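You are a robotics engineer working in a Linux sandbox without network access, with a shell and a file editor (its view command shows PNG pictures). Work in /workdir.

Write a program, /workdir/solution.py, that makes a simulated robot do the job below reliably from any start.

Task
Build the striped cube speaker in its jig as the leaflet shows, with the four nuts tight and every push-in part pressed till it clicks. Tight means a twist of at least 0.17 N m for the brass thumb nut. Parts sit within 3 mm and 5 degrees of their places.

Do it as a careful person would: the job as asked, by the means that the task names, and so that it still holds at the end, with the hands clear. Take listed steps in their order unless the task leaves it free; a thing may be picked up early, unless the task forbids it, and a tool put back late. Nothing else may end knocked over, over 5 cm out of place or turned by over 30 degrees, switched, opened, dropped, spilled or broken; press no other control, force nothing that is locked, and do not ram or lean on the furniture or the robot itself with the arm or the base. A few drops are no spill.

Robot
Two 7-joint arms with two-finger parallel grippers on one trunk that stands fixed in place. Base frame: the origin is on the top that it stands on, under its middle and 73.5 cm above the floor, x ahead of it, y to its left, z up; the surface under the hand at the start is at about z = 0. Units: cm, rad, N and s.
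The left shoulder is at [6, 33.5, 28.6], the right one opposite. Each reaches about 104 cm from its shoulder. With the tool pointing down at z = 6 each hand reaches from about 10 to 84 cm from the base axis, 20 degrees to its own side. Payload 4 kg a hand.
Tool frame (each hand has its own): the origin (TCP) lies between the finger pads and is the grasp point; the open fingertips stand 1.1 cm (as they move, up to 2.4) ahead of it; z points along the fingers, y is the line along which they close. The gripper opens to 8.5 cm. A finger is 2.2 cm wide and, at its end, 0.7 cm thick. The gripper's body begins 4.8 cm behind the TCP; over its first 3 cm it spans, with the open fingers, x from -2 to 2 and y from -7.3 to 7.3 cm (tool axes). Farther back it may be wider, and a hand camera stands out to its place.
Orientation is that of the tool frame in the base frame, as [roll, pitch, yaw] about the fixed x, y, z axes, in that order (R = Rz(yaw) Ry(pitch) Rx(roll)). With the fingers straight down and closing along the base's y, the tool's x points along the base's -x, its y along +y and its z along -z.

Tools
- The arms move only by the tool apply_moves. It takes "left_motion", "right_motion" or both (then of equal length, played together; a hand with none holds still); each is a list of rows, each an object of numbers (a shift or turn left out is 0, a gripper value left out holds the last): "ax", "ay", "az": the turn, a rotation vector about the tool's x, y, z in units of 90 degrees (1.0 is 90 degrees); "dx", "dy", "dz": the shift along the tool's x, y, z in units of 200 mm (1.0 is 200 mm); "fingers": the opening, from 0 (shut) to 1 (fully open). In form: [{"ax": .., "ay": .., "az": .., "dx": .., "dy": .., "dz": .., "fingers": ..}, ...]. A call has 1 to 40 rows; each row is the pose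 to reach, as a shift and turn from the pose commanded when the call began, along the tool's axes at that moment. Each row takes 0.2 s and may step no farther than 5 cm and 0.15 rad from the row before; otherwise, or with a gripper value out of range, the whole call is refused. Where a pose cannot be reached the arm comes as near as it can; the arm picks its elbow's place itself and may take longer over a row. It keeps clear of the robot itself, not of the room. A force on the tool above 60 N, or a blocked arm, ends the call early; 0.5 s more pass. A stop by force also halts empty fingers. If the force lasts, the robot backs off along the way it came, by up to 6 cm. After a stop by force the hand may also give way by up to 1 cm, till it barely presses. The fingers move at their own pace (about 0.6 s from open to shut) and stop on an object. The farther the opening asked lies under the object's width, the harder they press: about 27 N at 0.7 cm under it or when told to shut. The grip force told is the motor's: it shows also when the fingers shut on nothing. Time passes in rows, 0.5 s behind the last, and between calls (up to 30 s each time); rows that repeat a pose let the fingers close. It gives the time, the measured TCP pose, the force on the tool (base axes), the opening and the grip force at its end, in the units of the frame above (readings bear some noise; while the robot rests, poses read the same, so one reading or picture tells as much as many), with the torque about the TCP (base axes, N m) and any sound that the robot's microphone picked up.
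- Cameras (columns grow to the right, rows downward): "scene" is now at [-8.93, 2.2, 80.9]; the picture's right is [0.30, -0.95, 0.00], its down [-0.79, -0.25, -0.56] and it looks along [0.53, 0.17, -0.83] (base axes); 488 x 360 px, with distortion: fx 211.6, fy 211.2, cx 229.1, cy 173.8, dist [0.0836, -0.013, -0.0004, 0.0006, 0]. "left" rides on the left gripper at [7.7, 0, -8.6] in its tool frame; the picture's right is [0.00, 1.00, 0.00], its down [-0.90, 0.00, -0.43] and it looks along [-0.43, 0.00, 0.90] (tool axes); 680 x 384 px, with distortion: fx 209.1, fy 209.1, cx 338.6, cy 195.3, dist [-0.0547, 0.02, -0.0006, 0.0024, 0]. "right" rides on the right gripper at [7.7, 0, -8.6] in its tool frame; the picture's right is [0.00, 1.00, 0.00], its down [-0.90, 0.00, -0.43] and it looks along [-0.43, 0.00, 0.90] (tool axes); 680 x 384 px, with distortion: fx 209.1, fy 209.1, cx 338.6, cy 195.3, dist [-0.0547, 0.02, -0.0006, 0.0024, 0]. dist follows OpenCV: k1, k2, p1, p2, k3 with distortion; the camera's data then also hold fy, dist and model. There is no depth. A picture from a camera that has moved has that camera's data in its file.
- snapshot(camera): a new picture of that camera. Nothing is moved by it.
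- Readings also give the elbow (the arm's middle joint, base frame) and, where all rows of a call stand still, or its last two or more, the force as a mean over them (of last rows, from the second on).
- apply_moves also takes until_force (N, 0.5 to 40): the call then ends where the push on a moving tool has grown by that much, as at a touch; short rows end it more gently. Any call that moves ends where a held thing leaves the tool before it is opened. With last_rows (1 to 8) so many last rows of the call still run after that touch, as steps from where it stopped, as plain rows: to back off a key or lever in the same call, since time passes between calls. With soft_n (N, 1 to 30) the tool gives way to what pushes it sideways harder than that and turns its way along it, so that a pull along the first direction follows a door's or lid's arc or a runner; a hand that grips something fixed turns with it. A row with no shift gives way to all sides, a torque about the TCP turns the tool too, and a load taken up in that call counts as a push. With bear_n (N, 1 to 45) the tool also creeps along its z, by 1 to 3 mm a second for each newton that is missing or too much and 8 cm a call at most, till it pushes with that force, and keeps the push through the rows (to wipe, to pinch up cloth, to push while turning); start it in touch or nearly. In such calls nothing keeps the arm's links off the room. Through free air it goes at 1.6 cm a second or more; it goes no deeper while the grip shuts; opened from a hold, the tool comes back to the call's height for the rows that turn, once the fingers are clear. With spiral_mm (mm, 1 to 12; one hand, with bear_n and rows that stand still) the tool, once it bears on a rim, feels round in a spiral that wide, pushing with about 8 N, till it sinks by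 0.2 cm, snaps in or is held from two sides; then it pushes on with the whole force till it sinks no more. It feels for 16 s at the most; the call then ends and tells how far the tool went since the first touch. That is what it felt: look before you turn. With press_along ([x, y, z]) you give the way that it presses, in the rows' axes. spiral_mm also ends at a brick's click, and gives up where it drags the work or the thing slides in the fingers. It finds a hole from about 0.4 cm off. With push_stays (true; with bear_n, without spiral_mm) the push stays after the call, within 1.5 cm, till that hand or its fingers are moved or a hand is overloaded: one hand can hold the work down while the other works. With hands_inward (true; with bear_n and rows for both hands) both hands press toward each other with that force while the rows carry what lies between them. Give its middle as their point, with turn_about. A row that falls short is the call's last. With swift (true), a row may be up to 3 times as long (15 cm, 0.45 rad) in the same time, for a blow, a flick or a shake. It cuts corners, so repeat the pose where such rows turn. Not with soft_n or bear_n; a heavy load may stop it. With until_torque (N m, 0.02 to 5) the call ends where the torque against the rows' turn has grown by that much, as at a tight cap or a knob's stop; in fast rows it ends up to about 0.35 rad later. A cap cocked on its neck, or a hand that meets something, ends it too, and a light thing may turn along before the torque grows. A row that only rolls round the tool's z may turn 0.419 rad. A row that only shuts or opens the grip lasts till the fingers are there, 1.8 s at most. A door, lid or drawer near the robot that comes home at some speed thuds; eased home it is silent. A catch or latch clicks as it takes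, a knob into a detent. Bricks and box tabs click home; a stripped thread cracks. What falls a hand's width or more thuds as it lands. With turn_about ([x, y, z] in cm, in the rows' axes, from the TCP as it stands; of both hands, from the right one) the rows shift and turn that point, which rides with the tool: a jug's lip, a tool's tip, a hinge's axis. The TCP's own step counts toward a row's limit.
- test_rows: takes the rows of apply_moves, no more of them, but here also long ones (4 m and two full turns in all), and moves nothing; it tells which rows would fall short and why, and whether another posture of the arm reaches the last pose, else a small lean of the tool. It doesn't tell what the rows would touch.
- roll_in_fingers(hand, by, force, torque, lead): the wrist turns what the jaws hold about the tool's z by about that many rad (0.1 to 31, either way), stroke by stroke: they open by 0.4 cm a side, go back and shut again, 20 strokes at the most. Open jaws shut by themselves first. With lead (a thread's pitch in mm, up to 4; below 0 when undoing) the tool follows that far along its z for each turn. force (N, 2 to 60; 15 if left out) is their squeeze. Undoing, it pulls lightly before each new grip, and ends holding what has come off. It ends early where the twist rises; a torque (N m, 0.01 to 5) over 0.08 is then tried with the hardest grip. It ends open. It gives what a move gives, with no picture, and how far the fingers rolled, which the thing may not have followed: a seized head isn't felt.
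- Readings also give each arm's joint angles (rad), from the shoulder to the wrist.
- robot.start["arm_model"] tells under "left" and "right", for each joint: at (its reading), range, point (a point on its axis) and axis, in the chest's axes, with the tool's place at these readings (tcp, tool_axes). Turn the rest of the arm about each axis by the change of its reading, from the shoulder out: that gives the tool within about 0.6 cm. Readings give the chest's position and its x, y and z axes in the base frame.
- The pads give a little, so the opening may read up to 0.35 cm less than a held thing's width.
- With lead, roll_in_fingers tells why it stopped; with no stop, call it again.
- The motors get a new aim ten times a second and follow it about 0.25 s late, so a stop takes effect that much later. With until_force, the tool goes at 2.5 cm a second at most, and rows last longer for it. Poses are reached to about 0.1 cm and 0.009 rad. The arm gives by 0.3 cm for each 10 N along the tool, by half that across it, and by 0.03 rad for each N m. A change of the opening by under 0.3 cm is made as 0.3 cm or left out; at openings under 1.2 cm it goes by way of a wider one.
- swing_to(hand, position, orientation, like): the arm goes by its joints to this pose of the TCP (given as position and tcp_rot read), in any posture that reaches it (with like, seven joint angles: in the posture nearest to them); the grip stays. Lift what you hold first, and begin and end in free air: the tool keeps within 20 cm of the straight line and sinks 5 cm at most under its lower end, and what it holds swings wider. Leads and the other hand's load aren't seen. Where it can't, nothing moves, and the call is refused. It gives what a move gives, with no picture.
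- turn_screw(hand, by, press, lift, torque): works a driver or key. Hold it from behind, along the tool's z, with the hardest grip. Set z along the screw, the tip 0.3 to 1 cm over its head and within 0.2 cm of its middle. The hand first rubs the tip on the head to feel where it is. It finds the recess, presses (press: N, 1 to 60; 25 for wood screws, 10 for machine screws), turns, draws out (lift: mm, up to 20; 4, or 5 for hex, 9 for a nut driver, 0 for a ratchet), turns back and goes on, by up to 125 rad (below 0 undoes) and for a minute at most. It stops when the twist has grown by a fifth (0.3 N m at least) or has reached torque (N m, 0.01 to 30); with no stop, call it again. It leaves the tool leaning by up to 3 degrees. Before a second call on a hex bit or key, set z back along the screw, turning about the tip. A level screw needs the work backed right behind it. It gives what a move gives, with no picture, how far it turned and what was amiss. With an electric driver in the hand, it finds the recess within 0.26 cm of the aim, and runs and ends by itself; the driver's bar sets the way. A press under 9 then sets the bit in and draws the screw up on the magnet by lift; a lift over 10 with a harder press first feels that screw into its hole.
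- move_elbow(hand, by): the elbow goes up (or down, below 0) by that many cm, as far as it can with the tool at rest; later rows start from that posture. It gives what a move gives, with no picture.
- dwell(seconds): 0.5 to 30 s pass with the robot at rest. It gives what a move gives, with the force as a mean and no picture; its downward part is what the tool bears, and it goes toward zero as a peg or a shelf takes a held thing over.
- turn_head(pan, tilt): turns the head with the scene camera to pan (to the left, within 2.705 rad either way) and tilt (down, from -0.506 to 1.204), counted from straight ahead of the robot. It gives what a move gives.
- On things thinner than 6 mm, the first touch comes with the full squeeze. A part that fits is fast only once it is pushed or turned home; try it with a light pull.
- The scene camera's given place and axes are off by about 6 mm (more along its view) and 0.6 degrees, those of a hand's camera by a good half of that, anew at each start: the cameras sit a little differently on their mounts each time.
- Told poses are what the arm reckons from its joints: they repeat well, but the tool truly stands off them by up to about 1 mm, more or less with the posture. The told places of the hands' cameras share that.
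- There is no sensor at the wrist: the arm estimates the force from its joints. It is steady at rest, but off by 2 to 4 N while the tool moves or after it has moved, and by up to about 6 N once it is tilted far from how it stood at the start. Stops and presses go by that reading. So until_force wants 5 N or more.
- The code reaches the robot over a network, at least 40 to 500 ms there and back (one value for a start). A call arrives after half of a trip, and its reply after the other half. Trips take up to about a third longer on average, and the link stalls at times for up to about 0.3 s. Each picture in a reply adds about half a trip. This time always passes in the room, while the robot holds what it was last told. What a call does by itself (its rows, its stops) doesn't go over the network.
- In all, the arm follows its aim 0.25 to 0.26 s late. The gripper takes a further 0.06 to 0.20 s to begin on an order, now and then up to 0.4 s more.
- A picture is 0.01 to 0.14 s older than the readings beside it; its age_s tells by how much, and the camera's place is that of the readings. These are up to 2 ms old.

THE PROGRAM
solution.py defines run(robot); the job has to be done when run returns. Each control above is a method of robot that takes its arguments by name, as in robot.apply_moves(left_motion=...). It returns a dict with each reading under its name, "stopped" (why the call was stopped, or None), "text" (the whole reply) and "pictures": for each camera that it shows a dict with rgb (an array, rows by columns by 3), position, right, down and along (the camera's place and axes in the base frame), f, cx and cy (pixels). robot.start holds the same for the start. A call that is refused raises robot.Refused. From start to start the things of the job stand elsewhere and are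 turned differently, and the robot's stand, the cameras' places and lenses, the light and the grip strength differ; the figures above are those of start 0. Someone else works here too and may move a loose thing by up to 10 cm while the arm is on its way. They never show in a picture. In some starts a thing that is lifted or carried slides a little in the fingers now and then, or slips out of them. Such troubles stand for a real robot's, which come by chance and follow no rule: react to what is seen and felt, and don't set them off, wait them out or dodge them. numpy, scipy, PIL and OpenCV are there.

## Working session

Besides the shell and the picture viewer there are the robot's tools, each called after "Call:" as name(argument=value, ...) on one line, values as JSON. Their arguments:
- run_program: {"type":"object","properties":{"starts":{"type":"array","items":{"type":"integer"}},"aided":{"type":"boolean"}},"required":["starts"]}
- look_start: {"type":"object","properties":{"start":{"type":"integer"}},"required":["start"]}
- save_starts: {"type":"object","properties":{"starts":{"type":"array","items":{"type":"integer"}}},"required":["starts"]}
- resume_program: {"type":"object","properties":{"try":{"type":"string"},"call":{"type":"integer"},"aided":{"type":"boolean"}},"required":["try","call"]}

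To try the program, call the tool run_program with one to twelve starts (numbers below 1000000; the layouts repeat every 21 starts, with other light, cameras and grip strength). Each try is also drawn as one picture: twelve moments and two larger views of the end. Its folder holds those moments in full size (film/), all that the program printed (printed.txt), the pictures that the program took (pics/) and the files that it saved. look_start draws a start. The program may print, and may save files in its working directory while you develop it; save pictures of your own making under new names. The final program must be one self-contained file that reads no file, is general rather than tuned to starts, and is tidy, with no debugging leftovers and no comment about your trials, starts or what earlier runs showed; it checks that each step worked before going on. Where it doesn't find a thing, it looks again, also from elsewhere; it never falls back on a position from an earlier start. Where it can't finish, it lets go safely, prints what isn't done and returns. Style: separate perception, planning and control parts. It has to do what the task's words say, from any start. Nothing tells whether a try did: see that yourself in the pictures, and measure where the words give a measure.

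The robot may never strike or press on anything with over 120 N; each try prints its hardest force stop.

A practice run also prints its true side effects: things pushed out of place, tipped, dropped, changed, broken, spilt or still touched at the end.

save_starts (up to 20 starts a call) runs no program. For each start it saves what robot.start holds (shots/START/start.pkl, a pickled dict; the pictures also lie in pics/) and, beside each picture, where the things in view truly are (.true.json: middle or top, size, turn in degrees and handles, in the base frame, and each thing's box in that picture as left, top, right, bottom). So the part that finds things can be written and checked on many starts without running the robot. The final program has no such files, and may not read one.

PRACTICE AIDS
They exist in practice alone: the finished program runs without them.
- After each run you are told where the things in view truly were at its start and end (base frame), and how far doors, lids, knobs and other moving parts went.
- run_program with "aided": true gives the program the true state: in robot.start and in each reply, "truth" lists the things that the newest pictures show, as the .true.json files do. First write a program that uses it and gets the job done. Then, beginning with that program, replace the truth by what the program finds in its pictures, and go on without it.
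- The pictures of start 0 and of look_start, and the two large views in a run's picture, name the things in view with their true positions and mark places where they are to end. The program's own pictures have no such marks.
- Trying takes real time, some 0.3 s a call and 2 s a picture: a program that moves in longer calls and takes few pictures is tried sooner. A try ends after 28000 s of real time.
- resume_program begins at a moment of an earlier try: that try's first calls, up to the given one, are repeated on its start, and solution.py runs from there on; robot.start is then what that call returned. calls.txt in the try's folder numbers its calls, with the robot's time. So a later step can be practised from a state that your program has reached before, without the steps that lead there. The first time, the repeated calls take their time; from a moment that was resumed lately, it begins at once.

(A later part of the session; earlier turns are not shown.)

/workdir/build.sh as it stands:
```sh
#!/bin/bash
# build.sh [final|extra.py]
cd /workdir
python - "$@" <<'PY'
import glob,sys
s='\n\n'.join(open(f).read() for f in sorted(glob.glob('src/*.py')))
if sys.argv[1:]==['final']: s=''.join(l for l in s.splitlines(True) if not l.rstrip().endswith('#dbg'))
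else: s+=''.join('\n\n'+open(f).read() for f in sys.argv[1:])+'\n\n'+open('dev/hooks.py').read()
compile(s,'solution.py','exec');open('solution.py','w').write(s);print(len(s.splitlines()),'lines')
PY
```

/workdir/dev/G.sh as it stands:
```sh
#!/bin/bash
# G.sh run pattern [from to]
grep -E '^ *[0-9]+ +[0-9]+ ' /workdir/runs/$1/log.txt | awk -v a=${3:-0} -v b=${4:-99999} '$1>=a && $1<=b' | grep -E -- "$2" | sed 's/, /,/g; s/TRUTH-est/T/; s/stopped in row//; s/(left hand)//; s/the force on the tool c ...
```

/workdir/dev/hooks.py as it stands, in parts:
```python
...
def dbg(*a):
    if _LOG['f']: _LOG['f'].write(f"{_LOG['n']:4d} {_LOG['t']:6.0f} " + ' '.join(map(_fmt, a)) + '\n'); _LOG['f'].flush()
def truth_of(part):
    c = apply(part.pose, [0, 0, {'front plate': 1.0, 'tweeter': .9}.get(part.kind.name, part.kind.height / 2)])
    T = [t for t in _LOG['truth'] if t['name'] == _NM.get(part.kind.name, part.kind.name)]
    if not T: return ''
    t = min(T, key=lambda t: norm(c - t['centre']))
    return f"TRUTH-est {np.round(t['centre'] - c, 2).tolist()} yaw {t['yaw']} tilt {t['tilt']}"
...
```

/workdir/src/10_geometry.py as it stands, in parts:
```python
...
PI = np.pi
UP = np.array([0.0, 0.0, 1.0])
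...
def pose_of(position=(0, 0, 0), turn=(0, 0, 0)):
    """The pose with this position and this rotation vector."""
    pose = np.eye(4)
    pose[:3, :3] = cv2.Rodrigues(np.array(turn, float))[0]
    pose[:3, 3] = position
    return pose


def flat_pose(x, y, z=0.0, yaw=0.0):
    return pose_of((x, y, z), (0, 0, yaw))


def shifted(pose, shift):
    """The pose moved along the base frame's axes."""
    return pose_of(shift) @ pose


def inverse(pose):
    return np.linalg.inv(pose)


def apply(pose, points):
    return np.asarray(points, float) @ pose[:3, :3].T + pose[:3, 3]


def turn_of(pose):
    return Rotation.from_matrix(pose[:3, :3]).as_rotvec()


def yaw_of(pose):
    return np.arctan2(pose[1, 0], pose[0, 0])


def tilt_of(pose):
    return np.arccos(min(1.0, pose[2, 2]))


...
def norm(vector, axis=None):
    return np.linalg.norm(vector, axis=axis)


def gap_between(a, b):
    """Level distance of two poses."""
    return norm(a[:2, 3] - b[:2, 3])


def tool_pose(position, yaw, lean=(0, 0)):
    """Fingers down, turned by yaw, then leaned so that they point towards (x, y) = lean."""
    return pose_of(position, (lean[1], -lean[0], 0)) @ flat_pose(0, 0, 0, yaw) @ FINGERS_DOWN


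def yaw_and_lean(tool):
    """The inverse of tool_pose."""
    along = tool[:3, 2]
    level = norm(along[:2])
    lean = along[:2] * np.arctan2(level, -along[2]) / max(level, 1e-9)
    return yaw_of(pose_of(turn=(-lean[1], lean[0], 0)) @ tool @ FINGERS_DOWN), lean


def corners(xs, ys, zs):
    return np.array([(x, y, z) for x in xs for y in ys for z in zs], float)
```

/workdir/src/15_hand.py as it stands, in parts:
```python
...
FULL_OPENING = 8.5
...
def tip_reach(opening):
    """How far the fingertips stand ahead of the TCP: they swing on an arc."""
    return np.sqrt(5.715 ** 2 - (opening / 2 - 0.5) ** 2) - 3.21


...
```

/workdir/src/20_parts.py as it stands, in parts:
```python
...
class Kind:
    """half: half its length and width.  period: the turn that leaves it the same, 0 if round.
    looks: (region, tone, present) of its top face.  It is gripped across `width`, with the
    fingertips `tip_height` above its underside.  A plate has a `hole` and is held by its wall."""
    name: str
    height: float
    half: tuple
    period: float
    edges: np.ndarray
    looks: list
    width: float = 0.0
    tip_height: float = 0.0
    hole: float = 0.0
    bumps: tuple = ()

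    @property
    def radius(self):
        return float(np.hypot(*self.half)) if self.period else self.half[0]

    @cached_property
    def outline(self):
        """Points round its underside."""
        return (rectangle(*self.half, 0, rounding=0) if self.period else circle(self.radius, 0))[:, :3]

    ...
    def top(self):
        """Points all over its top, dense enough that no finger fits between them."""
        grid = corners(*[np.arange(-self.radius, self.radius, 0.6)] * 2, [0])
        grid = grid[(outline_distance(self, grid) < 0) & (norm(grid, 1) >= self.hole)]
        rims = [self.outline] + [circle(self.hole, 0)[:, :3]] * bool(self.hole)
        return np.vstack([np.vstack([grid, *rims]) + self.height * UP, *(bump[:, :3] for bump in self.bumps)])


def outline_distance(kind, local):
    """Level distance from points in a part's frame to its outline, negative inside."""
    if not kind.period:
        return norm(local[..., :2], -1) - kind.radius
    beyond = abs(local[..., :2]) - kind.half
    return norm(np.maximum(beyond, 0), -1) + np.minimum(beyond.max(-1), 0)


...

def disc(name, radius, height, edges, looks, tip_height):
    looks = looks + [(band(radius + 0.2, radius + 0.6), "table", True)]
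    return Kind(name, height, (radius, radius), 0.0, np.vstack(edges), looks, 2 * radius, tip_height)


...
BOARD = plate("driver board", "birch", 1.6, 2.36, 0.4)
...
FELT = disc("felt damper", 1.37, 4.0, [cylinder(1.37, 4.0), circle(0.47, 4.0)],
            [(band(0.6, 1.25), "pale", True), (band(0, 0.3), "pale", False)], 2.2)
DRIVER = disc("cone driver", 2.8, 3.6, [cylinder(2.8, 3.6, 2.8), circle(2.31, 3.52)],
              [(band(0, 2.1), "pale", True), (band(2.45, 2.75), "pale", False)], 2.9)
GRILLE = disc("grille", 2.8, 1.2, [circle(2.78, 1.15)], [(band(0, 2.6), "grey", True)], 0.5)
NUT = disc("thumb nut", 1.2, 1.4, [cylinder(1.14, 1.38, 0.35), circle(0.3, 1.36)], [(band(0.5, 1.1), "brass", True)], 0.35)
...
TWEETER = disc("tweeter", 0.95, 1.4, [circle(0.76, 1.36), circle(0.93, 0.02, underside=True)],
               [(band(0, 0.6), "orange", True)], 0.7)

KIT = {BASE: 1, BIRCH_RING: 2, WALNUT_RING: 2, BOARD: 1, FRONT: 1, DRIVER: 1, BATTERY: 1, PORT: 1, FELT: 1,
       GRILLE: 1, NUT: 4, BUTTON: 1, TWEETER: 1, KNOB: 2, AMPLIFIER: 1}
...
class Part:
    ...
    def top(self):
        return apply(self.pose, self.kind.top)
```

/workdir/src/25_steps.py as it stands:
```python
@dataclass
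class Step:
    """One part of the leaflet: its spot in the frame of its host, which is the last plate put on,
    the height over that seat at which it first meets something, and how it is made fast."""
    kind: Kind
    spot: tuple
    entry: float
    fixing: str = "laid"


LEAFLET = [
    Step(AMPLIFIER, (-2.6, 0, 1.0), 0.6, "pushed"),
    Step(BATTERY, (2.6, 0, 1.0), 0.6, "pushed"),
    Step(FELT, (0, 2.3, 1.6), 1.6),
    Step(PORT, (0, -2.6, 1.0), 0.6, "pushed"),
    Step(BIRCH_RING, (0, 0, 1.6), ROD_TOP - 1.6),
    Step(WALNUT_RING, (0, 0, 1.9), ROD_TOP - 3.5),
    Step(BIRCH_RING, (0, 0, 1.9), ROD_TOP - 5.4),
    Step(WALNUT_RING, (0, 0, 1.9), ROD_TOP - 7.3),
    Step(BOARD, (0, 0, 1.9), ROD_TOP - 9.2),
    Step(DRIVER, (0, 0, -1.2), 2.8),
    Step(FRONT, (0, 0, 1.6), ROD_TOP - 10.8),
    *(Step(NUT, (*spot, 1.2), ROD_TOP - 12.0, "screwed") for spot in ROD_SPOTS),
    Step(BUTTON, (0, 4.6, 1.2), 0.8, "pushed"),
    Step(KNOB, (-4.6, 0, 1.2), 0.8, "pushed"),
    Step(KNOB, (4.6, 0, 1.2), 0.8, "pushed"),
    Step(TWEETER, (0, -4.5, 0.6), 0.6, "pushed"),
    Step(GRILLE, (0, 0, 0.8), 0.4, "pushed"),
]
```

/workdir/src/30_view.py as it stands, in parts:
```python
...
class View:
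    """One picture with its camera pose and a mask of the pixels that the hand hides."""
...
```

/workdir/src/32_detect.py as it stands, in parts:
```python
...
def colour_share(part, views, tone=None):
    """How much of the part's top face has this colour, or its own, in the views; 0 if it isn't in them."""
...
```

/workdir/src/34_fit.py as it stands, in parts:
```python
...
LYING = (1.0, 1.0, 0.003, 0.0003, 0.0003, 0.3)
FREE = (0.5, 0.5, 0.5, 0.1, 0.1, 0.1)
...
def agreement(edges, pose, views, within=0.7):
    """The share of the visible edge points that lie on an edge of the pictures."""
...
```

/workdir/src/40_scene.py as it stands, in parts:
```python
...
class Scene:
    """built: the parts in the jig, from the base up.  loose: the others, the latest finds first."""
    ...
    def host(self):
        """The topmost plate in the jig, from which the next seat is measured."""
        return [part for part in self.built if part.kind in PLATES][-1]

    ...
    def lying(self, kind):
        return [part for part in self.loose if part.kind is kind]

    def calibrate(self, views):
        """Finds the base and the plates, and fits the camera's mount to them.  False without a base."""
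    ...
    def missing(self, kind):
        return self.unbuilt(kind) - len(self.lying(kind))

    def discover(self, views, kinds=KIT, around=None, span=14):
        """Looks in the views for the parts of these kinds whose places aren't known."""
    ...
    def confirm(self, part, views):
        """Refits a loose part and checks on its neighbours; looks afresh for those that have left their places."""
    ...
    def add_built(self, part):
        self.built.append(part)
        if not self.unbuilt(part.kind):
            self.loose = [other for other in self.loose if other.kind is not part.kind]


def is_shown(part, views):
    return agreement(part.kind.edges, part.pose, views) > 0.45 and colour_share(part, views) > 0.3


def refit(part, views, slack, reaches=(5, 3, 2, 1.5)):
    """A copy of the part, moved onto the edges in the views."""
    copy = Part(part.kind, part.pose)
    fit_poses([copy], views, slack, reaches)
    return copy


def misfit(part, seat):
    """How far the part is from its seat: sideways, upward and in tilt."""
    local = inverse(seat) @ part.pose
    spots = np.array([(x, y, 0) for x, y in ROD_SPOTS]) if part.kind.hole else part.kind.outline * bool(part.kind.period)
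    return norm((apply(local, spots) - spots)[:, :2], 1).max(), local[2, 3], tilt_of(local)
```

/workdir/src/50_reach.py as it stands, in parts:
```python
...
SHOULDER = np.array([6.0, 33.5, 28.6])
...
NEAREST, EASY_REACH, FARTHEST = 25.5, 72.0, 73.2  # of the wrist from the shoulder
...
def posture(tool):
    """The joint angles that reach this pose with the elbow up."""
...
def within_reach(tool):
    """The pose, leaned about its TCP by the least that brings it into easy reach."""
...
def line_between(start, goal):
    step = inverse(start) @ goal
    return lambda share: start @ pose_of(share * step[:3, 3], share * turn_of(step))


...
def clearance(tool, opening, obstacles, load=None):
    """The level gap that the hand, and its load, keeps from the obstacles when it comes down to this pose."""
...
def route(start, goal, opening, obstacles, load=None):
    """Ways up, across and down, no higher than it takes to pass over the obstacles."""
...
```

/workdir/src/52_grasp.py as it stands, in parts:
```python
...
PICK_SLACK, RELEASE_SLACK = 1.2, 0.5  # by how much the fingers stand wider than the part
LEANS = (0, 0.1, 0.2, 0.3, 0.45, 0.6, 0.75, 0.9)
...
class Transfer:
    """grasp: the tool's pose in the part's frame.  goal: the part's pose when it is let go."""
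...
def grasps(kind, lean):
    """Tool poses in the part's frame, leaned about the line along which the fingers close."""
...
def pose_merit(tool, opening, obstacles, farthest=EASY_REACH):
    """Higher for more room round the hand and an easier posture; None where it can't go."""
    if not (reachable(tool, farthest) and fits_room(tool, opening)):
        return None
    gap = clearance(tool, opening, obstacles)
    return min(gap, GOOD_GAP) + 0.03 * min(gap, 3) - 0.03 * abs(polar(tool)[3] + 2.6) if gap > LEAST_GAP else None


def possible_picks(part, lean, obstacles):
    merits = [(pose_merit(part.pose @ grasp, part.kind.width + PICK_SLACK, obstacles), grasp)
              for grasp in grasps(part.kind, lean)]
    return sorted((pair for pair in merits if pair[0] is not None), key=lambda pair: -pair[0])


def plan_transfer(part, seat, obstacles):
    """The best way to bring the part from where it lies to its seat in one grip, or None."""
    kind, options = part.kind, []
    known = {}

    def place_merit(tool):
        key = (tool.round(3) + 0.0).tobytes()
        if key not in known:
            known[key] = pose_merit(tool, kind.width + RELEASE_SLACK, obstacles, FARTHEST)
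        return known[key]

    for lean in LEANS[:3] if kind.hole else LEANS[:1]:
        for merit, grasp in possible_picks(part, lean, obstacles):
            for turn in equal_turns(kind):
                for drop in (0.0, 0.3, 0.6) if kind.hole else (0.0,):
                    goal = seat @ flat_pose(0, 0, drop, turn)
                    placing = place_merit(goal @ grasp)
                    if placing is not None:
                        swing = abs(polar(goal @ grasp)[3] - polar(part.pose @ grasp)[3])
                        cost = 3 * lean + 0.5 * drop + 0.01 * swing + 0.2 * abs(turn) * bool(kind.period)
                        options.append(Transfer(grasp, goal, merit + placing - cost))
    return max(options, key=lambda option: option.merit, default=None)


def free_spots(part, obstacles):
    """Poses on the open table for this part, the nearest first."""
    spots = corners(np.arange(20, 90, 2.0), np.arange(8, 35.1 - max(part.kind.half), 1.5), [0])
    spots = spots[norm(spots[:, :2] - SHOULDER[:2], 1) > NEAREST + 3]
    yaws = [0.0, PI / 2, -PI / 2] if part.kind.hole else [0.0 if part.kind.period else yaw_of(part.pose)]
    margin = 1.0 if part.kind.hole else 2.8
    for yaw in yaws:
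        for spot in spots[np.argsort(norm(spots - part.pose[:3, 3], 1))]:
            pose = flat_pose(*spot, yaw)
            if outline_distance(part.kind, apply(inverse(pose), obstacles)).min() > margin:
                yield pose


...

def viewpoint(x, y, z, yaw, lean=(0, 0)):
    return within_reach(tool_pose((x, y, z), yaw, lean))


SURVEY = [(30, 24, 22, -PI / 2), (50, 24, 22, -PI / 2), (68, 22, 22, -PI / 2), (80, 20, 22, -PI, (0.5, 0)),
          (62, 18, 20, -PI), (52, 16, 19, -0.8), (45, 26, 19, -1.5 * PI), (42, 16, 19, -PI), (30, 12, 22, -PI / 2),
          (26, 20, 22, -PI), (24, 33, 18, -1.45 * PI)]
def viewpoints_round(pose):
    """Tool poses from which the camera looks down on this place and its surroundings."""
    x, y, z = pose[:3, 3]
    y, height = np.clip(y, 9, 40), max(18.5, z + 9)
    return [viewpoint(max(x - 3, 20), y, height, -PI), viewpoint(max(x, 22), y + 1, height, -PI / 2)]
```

```bash
cd /workdir
python - <<'E'
def sub(f,a,b,c=1):
    s=open(f).read();assert a in s,(f,a);open(f,'w').write(s.replace(a,b,c))
sub('src/25_steps.py','Step(TWEETER, (0, -4.5, 0.6), 0.6','Step(TWEETER, (0, -4.5, 0.8), 0.4')
sub('src/25_steps.py','Step(GRILLE, (0, 0, 0.8), 0.4','Step(GRILLE, (0, 0, 0.9), 0.3')
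sub('src/20_parts.py','''A plate has a `hole` and is held by its wall."""''','''A plate has a `hole` and is held by its wall.
    `tender` is the width of a middle that is not to be pressed on."""''')
sub('src/20_parts.py','''    bumps: tuple = ()
''','''    bumps: tuple = ()
    tender: float = 0.0
''')
sub('src/20_parts.py','def disc(name, radius, height, edges, looks, tip_height):','def disc(name, radius, height, edges, looks, tip_height, tender=0.0):')
sub('src/20_parts.py','looks, 2 * radius, tip_height)','looks, 2 * radius, tip_height, tender=tender)')
sub('src/20_parts.py','"grey", True)], 0.5)','"grey", True)], 0.5, 4.4)')
sub('src/20_parts.py','"orange", True)], 0.7)','"orange", True)], 0.6, 1.5)')
sub('src/20_parts.py','"pale", False)], 2.9)','"pale", False)], 2.9, 4.8)')
sub('src/52_grasp.py','for drop in (0.0, 0.3, 0.6) if kind.hole','for drop in (0.0, 0.4, 0.8, 1.2) if kind.hole')
sub('src/52_grasp.py','3 * lean + 0.5 * drop + 0.01 * swing + 0.2 * abs(turn)','3 * lean + 0.2 * drop + 0.01 * swing + 0.3 * abs(turn)')
s=open('src/52_grasp.py').read()
a=s.index('def free_spots(');b=s.index('def viewpoint(')
s=s[:a]+'''def plan_press(part, obstacles):
    """The tool's pose with the fingertips on top of the part, or None if there is no room."""
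    kind = part.kind
    reach = tip_reach(kind.tender) - tip_reach(kind.width)
    tools = [shifted(part.pose @ grasp, (kind.height - kind.tip_height + reach) * UP) for grasp in grasps(kind, 0)]
    merits = [(pose_merit(tool, kind.tender, obstacles, FARTHEST), tool) for tool in tools]
    return max((pair for pair in merits if pair[0] is not None), key=lambda pair: pair[0], default=(0, None))[1]


def free_spots(part, obstacles, shelves=()):
    """Poses for this part on the open table, the nearest first; then those on top of the shelves."""
    spots = corners(np.arange(20, 90, 2.0), np.arange(8, 35.1 - max(part.kind.half), 1.5), [0])
    spots = spots[norm(spots[:, :2] - SHOULDER[:2], 1) > NEAREST + 3]
    yaws = [0.0, PI / 2, -PI / 2] if part.kind.hole else [0.0 if part.kind.period else yaw_of(part.pose)]
    margin = 1.0 if part.kind.hole else 2.8
    for yaw in yaws:
        for spot in spots[np.argsort(norm(spots - part.pose[:3, 3], 1))]:
            pose = flat_pose(*spot, yaw)
            if outline_distance(part.kind, apply(inverse(pose), obstacles)).min() > margin:
                yield pose
    for shelf in shelves:
        yield flat_pose(*shelf.pose[:2, 3], shelf.kind.height, 0.0)


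def plan_staging(part, seat, obstacles, shelves):
    """A way to move the part, with a leaning hand if need be, to where it can be gripped for its seat."""
    kind, options = part.kind, []
    picks = [(merit - lean, grasp) for lean in LEANS for merit, grasp in possible_picks(part, lean, obstacles)]
    picks = sorted(picks, key=lambda pair: -pair[0])[:6]
    for pose in free_spots(part, obstacles, shelves) if picks else ():
        for merit, grasp in picks:
            if (pose_merit(pose @ grasp, kind.width + PICK_SLACK, obstacles) or 0) > 0.5:
                onward = plan_transfer(Part(kind, pose), seat, obstacles)
                if onward:
                    cost = 0.01 * gap_between(pose, part.pose) + pose[2, 3]
                    options.append(Transfer(grasp, pose, merit + onward.merit - cost))
                break
        if len(options) > (25 if kind.hole else 2):
            break
    return max(options, key=lambda option: option.merit, default=None)


'''+s[b:]
open('src/52_grasp.py','w').write(s)
E
cat > src/60_arm.py <<'E'
# ======================================================================================
# Control: the arm's moves.
# ======================================================================================

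ROW_SHIFT, ROW_TURN, ROW_ROLL, ROWS_PER_CALL = 3.0, 0.09, 0.4, 21
TOUCH = 6.0  # N


class Setback(Exception):
    """A step didn't go as planned, and is to be taken up afresh."""


class Slip(Setback):
    """The part has left the fingers."""


def sample_way(way, row_shift=ROW_SHIFT):
    """Poses along a way, one for each row, that start and end gently."""
    marks = [way(share) for share in np.linspace(0, 1, 13)]
    steps = [inverse(before) @ after for before, after in zip(marks, marks[1:])]
    rows = 12 * max(max(norm(step[:3, 3]) / row_shift, norm(turn_of(step)) / ROW_TURN) for step in steps)
    if rows < 0.003:
        return []
    shares = np.linspace(0, 1, int(np.ceil(rows)) + 1)[1:]
    return [way(share * share * (3 - 2 * share)) for share in shares]


def row_for(step, opening):
    """The row of apply_moves for a move given in the tool's frame."""
    values = np.round([*step[:3, 3] / 20, *turn_of(step) / (PI / 2)], 6)
    row = dict(zip(("dx", "dy", "dz", "ax", "ay", "az"), values.tolist()))
    if opening is not None:
        row["fingers"] = float(np.clip(opening / FULL_OPENING, 0, 1))
    return row


class Arm:
    def __init__(self, robot, side):
        self.robot, self.side, self.reply = robot, side, robot.start
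        self.sounds = []

    def reading(self, name):
        return self.reply[f"{self.side}_{name}"]

    @property
    def pose(self):
        return pose_of(self.reading("position"), Rotation.from_euler("xyz", self.reading("tcp_rot")).as_rotvec())

    @property
    def opening(self):
        return self.reading("opening")

    def heard(self, *words):
        return any(word in sound for sound in self.sounds for word in words)

    def call(self, control, **arguments):
        """Calls one of the robot's controls, and tells why it was stopped, if it was."""
        try:
            self.reply = getattr(self.robot, control)(**arguments)
        except self.robot.Refused as refusal:
            raise Setback(f"the robot refused a move: {refusal}") from refusal
        self.sounds.append(str(self.reply.get("heard") or ""))
        if "left the tool" in (self.reply["stopped"] or ""):
            raise Slip("it slipped out of the fingers")
        return self.reply["stopped"]

    def play(self, poses, opening=None, **options):
        """Moves through the poses; tells why it stopped short, if it did."""
        start = self.pose
        for first in range(0, len(poses), ROWS_PER_CALL):
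            batch = poses[first:first + ROWS_PER_CALL]
            rows = [row_for(inverse(start) @ pose, opening) for pose in batch]
            stopped = self.call("apply_moves", **{f"{self.side}_motion": rows}, **options)
            if stopped:
                return stopped
            start = batch[-1]
        return None

    def follow(self, ways, opening=None, row_shift=ROW_SHIFT):
        """A move through free space, made good if it ends short of its goal."""
        goal = ways[-1](1.0)
        for _ in range(3):
            poses = [pose for way in ways for pose in sample_way(way, row_shift)]
            stopped = self.play(poses + [goal], opening)
            miss = norm((goal - self.pose)[:3, 3])
            if stopped or miss > 3:
                break
            if miss < 0.5:
                return
            ways = [line_between(self.pose, goal)]
        raise Setback(f"a move ended {miss:.1f} cm short; {stopped or 'out of reach'}")

    def move_straight(self, goal, opening=None, row_shift=ROW_SHIFT):
        self.follow([line_between(self.pose, goal)], opening, row_shift)

    def rise(self, height, row_shift=ROW_SHIFT):
        self.move_straight(shifted(self.pose, height * UP), None, row_shift)

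    def feel(self, goal, row_shift=0.45):
        """Moves straight and slowly towards the goal; True if it touched something on the way."""
        way = line_between(self.pose, goal)
        count = int(np.ceil(norm((goal - self.pose)[:3, 3]) / row_shift + 1e-6))
        return bool(self.play([way(share) for share in np.linspace(0, 1, count + 1)[1:]], until_force=TOUCH))

    def set_fingers(self, opening):
        self.play([self.pose], opening)

    def bear_down(self, force, poses=None, **options):
        """Pushes straight down with this force, standing still or through the poses."""
        down = -self.pose[2, :3]
        return self.play(poses or [self.pose] * 6, bear_n=force, press_along=down.tolist(), **options)

    def roll(self, angle, opening, sink=0.0, **options):
        """Sets the fingers, turns about the tool's axis and then sinks along it."""
        turns = np.linspace(0, angle, int(np.ceil(abs(angle) / ROW_ROLL)) + 1)
        steps = [flat_pose(0, 0, 0, turn) for turn in turns] + [flat_pose(0, 0, sink, angle)]
        return self.call("apply_moves", **{f"{self.side}_motion": [row_for(step, opening) for step in steps]}, **options)

    def swing(self, goal, like):
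        orientation = Rotation.from_matrix(goal[:3, :3]).as_euler("xyz")
        self.call("swing_to", hand=self.side, position=goal[:3, 3].tolist(), orientation=orientation.tolist(),
                  like=[float(angle) for angle in like])

    def straighten_posture(self):
        """The elbow drifts sideways over many moves; in free air this brings it back up."""
        if abs(self.reading("joint angles")[2]) > 0.6:
            self.swing(self.pose, posture(self.pose))
E
cat > src/70_hand.py <<'E'
# ======================================================================================
# Control: looking, taking and putting, each checked by sight and touch.
# ======================================================================================

LOOK_BACK = 6.5  # how far the hand stands back from a grasp to look at the part
FELT_GRIP = 2.2  # an opening that holds the soft damper without crushing it


class Handler:
    """The left arm at work on the scene.  held: the part in the fingers; grasp: the tool's pose in its frame."""

    def __init__(self, robot, scene):
        self.robot, self.scene = robot, scene
        self.arm = Arm(robot, "left")
        self.held = self.grasp = None

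    def look(self):
        picture = self.robot.snapshot(camera="left")["pictures"]["left"]
        return View(self.scene.camera, picture, self.arm.opening)

    def travel(self, goal, opening=None):
        load = None
        if self.held:
            outline = self.held.kind.outline[::3]
            load = apply(inverse(self.grasp), np.vstack([outline, outline + self.held.kind.height * UP]))
        widest = max(self.arm.opening, opening or 0)
        self.arm.follow(route(self.arm.pose, goal, widest, self.scene.obstacles(), load), opening)
        self.check_hold()

    def look_from(self, viewpoints):
        views = []
        for tool in viewpoints:
            self.travel(tool)
            views.append(self.look())
        self.arm.straighten_posture()
        return views

    def survey(self):
        return self.look_from(viewpoint(*place) for place in SURVEY)

    def check_hold(self):
        if self.held and self.arm.opening < self.held.kind.width - 0.8:
            raise Slip("it slipped out of the fingers")

    def take(self, part, grasp):
        """Looks at the part from close by, grips it, and measures how it sits in the fingers."""
        kind, scene = part.kind, self.scene
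        self.travel(within_reach(part.pose @ grasp @ pose_of((0, 0, -LOOK_BACK))), kind.width + PICK_SLACK)
        if not scene.confirm(part, [self.look()]):
            raise Setback("it isn't where it was")
        tool = part.pose @ grasp
        if clearance(tool, kind.width + PICK_SLACK, scene.obstacles(part)) < 0:
            raise Setback("something lies in the way of the fingers")
        self.arm.move_straight(tool @ pose_of((0, 0, -min(kind.height + 0.8, 4.5))))
        if self.arm.feel(tool) and norm((self.arm.pose - tool)[:3, 3]) > 0.4:
            raise Setback("the fingers met something on their way down")
        self.arm.set_fingers(FELT_GRIP if kind is FELT else 0)
        if not -0.75 < self.arm.opening - kind.width < 0.45:
            self.arm.set_fingers(kind.width + PICK_SLACK)
            raise Setback("the fingers didn't close on it")
        view = self.look()
        between = view.tool @ inverse(grasp)
        squared = flat_pose(*between[:2, 3], part.pose[2, 3], yaw_of(between))
        gripped = refit(Part(kind, squared), [view], LYING)
        dbg('take', kind.name, 'off', (inverse(view.tool) @ gripped.pose - inverse(grasp))[:3, 3], 'agree', agreement(kind.edges, gripped.pose, [view]), 'w', self.arm.opening, truth_of(gripped))  #dbg
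        if not is_shown(gripped, [view]):
            self.arm.set_fingers(kind.width + PICK_SLACK)
            raise Setback("it isn't seen between the fingers")
        scene.loose.remove(part)
        self.held, self.grasp = gripped, inverse(gripped.pose) @ view.tool
        self.arm.rise(1.5, row_shift=0.8)
        self.check_hold()

    def measure_hold(self):
        """Where the held part is now, by a new picture."""
        view = self.look()
        expected = Part(self.held.kind, view.tool @ inverse(self.grasp))
        self.held = track(expected, view)
        self.grasp = inverse(self.held.pose) @ view.tool
        d = inverse(expected.pose) @ self.held.pose  #dbg
        dbg('hold', 'moved', d[:3, 3], turn_of(d) * 100, 'agree', agreement(self.held.kind.edges, expected.pose, [view]), agreement(self.held.kind.edges, self.held.pose, [view]), colour_share(self.held, [view]), truth_of(self.held))  #dbg
        if not is_shown(self.held, [view]):
            raise Setback("it doesn't sit in the fingers as it should")
        return view

    def line_up(self, goal):
        """Brings the held part to this pose, by looking and correcting."""
        for _ in range(3):
            view = self.measure_hold()
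            sideways, upward, tilt = misfit(self.held, goal)
            dbg('  misfit', sideways, upward, tilt)  #dbg
            if sideways < 0.07 and upward > -0.2 and tilt < 0.02:
                return
            self.arm.move_straight(goal @ self.grasp @ inverse(view.tool) @ self.arm.pose, row_shift=1.0)
            self.check_hold()

    @property
    def held_pose(self):
        return self.arm.pose @ inverse(self.grasp)

    def height_over(self, pose):
        return self.held_pose[2, 3] - pose[2, 3]

    def lower_to(self, pose, beyond=0.0):
        """Feels straight down till the held part is level with this pose; tells how high it stayed."""
        self.arm.feel(shifted(self.arm.pose, -(self.height_over(pose) + beyond) * UP))
        self.check_hold()
        return self.height_over(pose)

    def let_go(self, slack=RELEASE_SLACK):
        """Opens the fingers and draws them back; gives the part as it was left."""
        part = Part(self.held.kind, self.held_pose)
        self.held = None
        self.arm.set_fingers(max(self.arm.opening, part.kind.width) + slack)
        self.arm.move_straight(self.arm.pose @ pose_of((0, 0, -min(part.kind.height + 0.6, 3))), row_shift=1.0)
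        return part

    def put_down(self, pose):
        """Sets the held part down outside the jig."""
        self.travel(shifted(pose, 1.0 * UP) @ self.grasp)
        self.lower_to(pose, beyond=0.15)
        part = self.let_go(PICK_SLACK)
        part.pose = flat_pose(*part.pose[:2, 3], pose[2, 3], yaw_of(part.pose))
        self.scene.loose.insert(0, part)

    def press_home(self, part):
        """Presses on top of a push-in part, harder and harder; True once it clicks."""
        tool = plan_press(part, self.scene.obstacles(part))
        if tool is None:
            return False
        self.arm.sounds.clear()
        self.travel(shifted(tool, 1.3 * UP), part.kind.tender)
        self.arm.feel(shifted(tool, -0.3 * UP))
        for force in (15, 25, 35, 45):
            if not self.arm.heard(*CLICKS):
                self.arm.bear_down(force)
                dbg('  press', force, self.arm.pose[2, 3] - tool[2, 3], self.arm.sounds)  #dbg
        self.arm.move_straight(shifted(tool, 1.5 * UP), row_shift=1.0)
        return self.arm.heard(*CLICKS)
E
cat > src/80_job.py <<'E'
# ======================================================================================
# The job.
# ======================================================================================

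ATTEMPTS = 7
PARKED = tool_pose((35, -35, 42), PI / 2), (0, -0.05, 0, 1.55, 0, 1.65, -1.5)
NUDGES = [(0, 0, 0)] + [(0.14 * np.cos(angle), 0.14 * np.sin(angle), 0) for angle in np.array([0, 3, 1, 4, 2, 5]) * PI / 3]
CLICKS = ("snap", "click")
STROKE_YAW, STROKE, PITCH = -1.3, 2.7, 0.1


class Builder(Handler):
    def prepare(self):
        """Clears the right arm away and surveys the bench."""
        other = Arm(self.robot, "right")
        other.rise(PARKED[0][2, 3] - other.pose[2, 3])
        other.swing(*PARKED)
        first = viewpoint(*SURVEY[0])
        self.arm.swing(first, posture(first))
        views = self.survey()
        if not self.scene.calibrate(views):
            raise Setback("the jig wasn't found")
        self.scene.discover(views)
        dbg('survey', [k.name for k in KIT if self.scene.missing(k)], [(p.kind.name, p.pose[:2, 3].round(1).tolist()) for p in self.scene.built + self.scene.loose])  #dbg

    def find(self, kind, last_seen):
        """A loose part of this kind, looking about if none is known."""
        if self.scene.missing(kind) and last_seen is not None:
            self.scene.discover(self.look_from(viewpoints_round(last_seen)), [kind], last_seen, 20)
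        if not self.scene.lying(kind):
            self.scene.discover(self.survey())
        if not self.scene.lying(kind):
            raise Setback("it wasn't found")
        return min(self.scene.lying(kind), key=lambda part: max(0, abs(norm(part.pose[:2, 3] - SHOULDER[:2]) - 48) - 18))

    def fetch(self, step):
        """Takes a part for this step in a grip that suits its seat; gives the pose in which to let go of it."""
        for _ in range(3):
            part = self.find(step.kind, self.last_seen)
            self.last_seen = part.pose
            seat, obstacles = self.scene.seat(step), self.scene.obstacles(part)
            transfer = plan_transfer(part, seat, obstacles)
            if transfer:
                dbg('transfer', part.kind.name, part.pose[:2, 3], 'merit', transfer.merit, 'drop', transfer.goal[2, 3] - seat[2, 3], 'turn', yaw_of(transfer.goal), 'at', transfer.grasp[:2, 3])  #dbg
                self.take(part, transfer.grasp)
                return transfer.goal
            shelves = self.scene.lying(BOARD) if step.kind is not BOARD else []
            staging = plan_staging(part, seat, obstacles, shelves)
            if not staging:
                break
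            dbg('staging', part.kind.name, part.pose[:2, 3], '->', staging.goal[:3, 3], staging.merit)  #dbg
            self.take(part, staging.grasp)
            self.put_down(staging.goal)
        raise Setback("no way to grip it was found")

    def insert(self, step, goal):
        seat = self.scene.seat(step)
        if step.fixing == "screwed":
            goal = goal @ flat_pose(0, 0, 0, STROKE_YAW - yaw_and_lean(goal @ self.grasp)[0])
        hover = shifted(goal, (seat[2, 3] + step.entry + 0.4 - goal[2, 3]) * UP)
        self.travel(shifted(hover, 0.4 * UP) @ self.grasp)
        self.line_up(hover)
        self.arm.sounds.clear()
        gap = self.lower_to(goal, beyond=0.0 if step.kind.hole else 0.3)
        dbg('  lowered', step.kind.name, gap, self.arm.sounds)  #dbg
        if step.kind.hole:
            for nudge in NUDGES:
                if gap < 0.4:
                    break
                self.arm.move_straight(shifted(hover, nudge) @ self.grasp, row_shift=0.8)
                self.line_up(shifted(hover, nudge))
                gap = self.lower_to(goal)
                dbg('  nudged', nudge, gap)  #dbg
            else:
                raise Setback("it caught on the rods")
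            return self.let_go()
        if step.fixing == "screwed":
            return self.screw(goal)
        force = 20 if step.fixing == "pushed" else 8
        if gap > step.entry - 0.15 and not self.arm.heard(*CLICKS):
            self.arm.bear_down(force, spiral_mm=3)
            dbg('  spiral', self.height_over(goal), self.arm.reply['stopped'], self.arm.sounds)  #dbg
            if self.height_over(goal) > step.entry - 0.1 and not self.arm.heard(*CLICKS):
                raise Setback("it didn't find its way into its seat")
        elif step.fixing == "pushed" and not self.arm.heard(*CLICKS):
            self.arm.bear_down(force)
            dbg('  bear', self.height_over(goal), self.arm.sounds)  #dbg
        part = self.let_go()
        if step.fixing == "pushed" and not self.arm.heard(*CLICKS):
            if not self.press_home(Part(part.kind, goal)):
                print(f"{part.kind.name}: no click was heard")
        return part

    def screw(self, goal):
        for _ in range(4):
            start = self.held_pose
            self.arm.bear_down(6, [start @ flat_pose(0, 0, 0, -turn) @ self.grasp for turn in np.linspace(0, STROKE, 21)])
            dbg('  started', self.height_over(goal), self.arm.reply['stopped'], self.arm.sounds, truth_of(Part(NUT, self.held_pose)))  #dbg
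            low = self.arm.pose
            caught = self.arm.feel(shifted(low, 0.9 * UP), 0.2)
            dbg('  pulled', caught, self.height_over(goal), truth_of(Part(NUT, self.held_pose)))  #dbg
            if caught:
                break
            self.travel(shifted(goal, 1.3 * UP) @ self.grasp)
            self.line_up(shifted(goal, 1.3 * UP))
            self.lower_to(goal)
            self.arm.bear_down(8, spiral_mm=2.5)
        else:
            raise Setback("it didn't catch its thread")
        nut = Part(NUT, low @ inverse(self.grasp))
        self.held, loose = None, NUT.width + 0.8
        self.arm.set_fingers(loose)
        self.arm.move_straight(tool_pose((*nut.pose[:2, 3], low[2, 3] + 0.05), yaw_and_lean(low)[0]))
        self.run_down(nut)
        self.arm.rise(2.0, row_shift=1.0)
        return nut

    def wind_back(self, sink):
        turned = (STROKE_YAW - yaw_and_lean(self.arm.pose)[0] + 1) % (2 * PI) - 1
        self.arm.roll(-turned, NUT.width + 0.8, sink * turned / (2 * PI))

    def run_down(self, nut):
        for stroke in range(24):
            self.wind_back(PITCH if stroke else 0)
            stopped = self.arm.roll(STROKE, 0, until_torque=0.2)
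            dbg('  stroke', stroke, yaw_and_lean(self.arm.pose)[0], stopped, truth_of(Part(NUT, flat_pose(*nut.pose[:2, 3], 12))))  #dbg
            if stopped and self.tighten(nut):
                return

    def tighten(self, nut):
        self.wind_back(0)
        stopped = self.arm.call("roll_in_fingers", hand="left", by=2.5, force=15.0, torque=0.3, lead=1.0)
        return bool(stopped)

    def inspect(self, step, part):
        seat = self.scene.seat(step)
        views = self.look_from(viewpoints_round(self.scene.host.pose))
        level = flat_pose(*(part.pose if part.kind.hole else seat)[:2, 3], seat[2, 3], yaw_of(part.pose))
        seen = refit(Part(part.kind, level), views, FREE if part.kind.radius > 2.7 else UPRIGHT)
        dbg('inspect', part.kind.name, (seen.pose - seat)[:3, 3], tilt_of(seen.pose), 'agree', agreement(seen.kind.edges, seen.pose, views), colour_share(seen, views), truth_of(seen))  #dbg
        if not is_shown(seen, views):
            raise Setback("it isn't seen in its place")
        part.pose = level
        if part.kind.hole:
            part.pose = refit(part, views, LYING).pose
            part.pose = part.pose @ flat_pose(0, 0, 0, -PI / 2 * round((yaw_of(part.pose) - yaw_of(seat)) / (PI / 2)))
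        else:
            self.scene.host.pose = refit(self.scene.host, views, LYING, (2, 1.5)).pose
        self.scene.add_built(part)

    def recover(self, setback):
        """Leaves the hand empty and in free air."""
        if self.held and isinstance(setback, Slip):
            self.last_seen, width, self.held = self.held_pose, self.held.kind.width, None
            self.arm.set_fingers(width + PICK_SLACK)
        if self.held:
            self.arm.rise(1.5, row_shift=0.8)
            self.put_down(self.last_seen)
        else:
            self.arm.move_straight(self.arm.pose @ pose_of((0, 0, -3)), row_shift=1.0)

    def carry_out(self, step):
        self.last_seen = trouble = None
        for _ in range(ATTEMPTS):
            try:
                if trouble:
                    self.recover(trouble)
                self.inspect(step, self.insert(step, self.fetch(step)))
                return True
            except Setback as setback:
                trouble = setback
                dbg('SETBACK', step.kind.name, setback)  #dbg
        return False


def run(robot):
    builder = Builder(robot, Scene())
    builder.prepare()
    for step in LEAFLET:
        if not builder.carry_out(step):
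            print("not done:", step.kind.name)
            return
    builder.arm.rise(8)
E
python - <<'E'
def sub(f,a,b,c=1):
    s=open(f).read();assert a in s,(f,a);open(f,'w').write(s.replace(a,b,c))
sub('/workdir/src/34_fit.py','FIXED = ','UPRIGHT = (0.3, 0.3, 0.3, 0.003, 0.003, 0.1)\nFIXED = ')
sub('/workdir/src/40_scene.py','def misfit(','''def track(part, view):
    """The held part where the view shows it: where it was expected, unless another pose fits clearly better."""
    stayed = refit(part, [view], FREE, (1.5,)) if part.kind.hole else part
    moved = refit(part, [view], FREE if part.kind.hole else UPRIGHT)
    gain = agreement(part.kind.edges, moved.pose, [view]) - agreement(part.kind.edges, stayed.pose, [view])
    return moved if gain > 0.12 else stayed


def misfit(''')
E
cat > dev/e10.py <<'E'
def _tighten(self, nut):
    ref = Part(NUT, flat_pose(*nut.pose[:2, 3], 12))
    k = sum(p.kind is NUT for p in self.scene.built)
    self.wind_back(0)
    st = self.arm.call("roll_in_fingers", hand="left", by=2.5, force=15.0, torque=0.1, lead=1.0)
    dbg('  TQ first', st, self.arm.reply['fingers rolled'], truth_of(ref))
    if not st: return False
    if k < 2:
        self.arm.roll(-1.0, 0); dbg('  TQ undone', truth_of(ref))
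        for tq in (0.05, 0.1, 0.17, 0.25, 0.35, 0.5, 0.7) + ((1.0, 1.5) if k else ()):
            self.wind_back(0)
            st = self.arm.call("roll_in_fingers", hand="left", by=2.5, force=15.0, torque=tq, lead=1.0)
            dbg('  TQ', tq, st, self.arm.reply['fingers rolled'], self.arm.reply.get('heard'), truth_of(ref))
    else:
        self.wind_back(0)
        st = self.arm.call("roll_in_fingers", hand="left", by=2.5, force=15.0, torque=0.3, lead=1.0)
        dbg('  TQ', 0.3, st, self.arm.reply['fingers rolled'], self.arm.reply.get('heard'), truth_of(ref))
    return True
Builder.tighten = _tighten
E
cat dev/p1.py; ./build.sh dev/e10.py
```

```text
from t3 import *
def desc(T): 
    y,l=yaw_and_lean(T);return f"({T[0,3]:.0f},{T[1,3]:.0f}) y{polar(T)[3]:.1f} l{norm(l):.2f}"
for s in map(int,sys.argv[1:]):
    m,P=pickle.load(open(f'det{s}.pkl','rb'));P=[Part(KN[n],p) for n,p in P];built=[P[0]];loose=P[1:];host=P[0];o=[];t0=time.time()
    for st in LEAFLET:
        c=[p for p in loose if p.kind is st.kind]
        if not c: o.append('none');continue
        p=min(c,key=lambda p:abs(norm(wrist_of(p.pose@pose_of((0,0,3))@FINGERS_DOWN))-50));loose.remove(p)
        ob=np.vstack([q.top for q in loose+built]);seat=host.pose@pose_of(st.spot)
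        t=plan_transfer(p,seat,ob);n=st.kind.name[:5]
        if not t:
            g=plan_staging(p,seat,ob)
            if not g: o.append(n+' FAIL');t=None
            else:
                o.append(n+' stage '+desc(p.pose@g.grasp)+f'>({g.goal[0,3]:.0f},{g.goal[1,3]:.0f},{yaw_of(g.goal):.1f})');p.pose=g.goal;t=plan_transfer(p,seat,ob)
        if t and (len(sys.argv)==2): o.append('\n'+n+' '+desc(p.pose@t.grasp)+' > '+desc(t.goal@t.grasp)+f" gaps {clearance(p.pose@t.grasp,p.kind.width+PICK_SLACK,ob):.2f} {clearance(t.goal@t.grasp,p.kind.width+RELEASE_SLACK,ob):.2f} drop {t.goal[2,3]-seat[2,3]:.1f} turn {yaw_of(t.goal):.1f}")
        p.pose=seat;built.append(p)
        if p.kind.hole: host=p
    print(s,round(time.time()-t0),'|'.join(o),flush=True)
1528 lines
```

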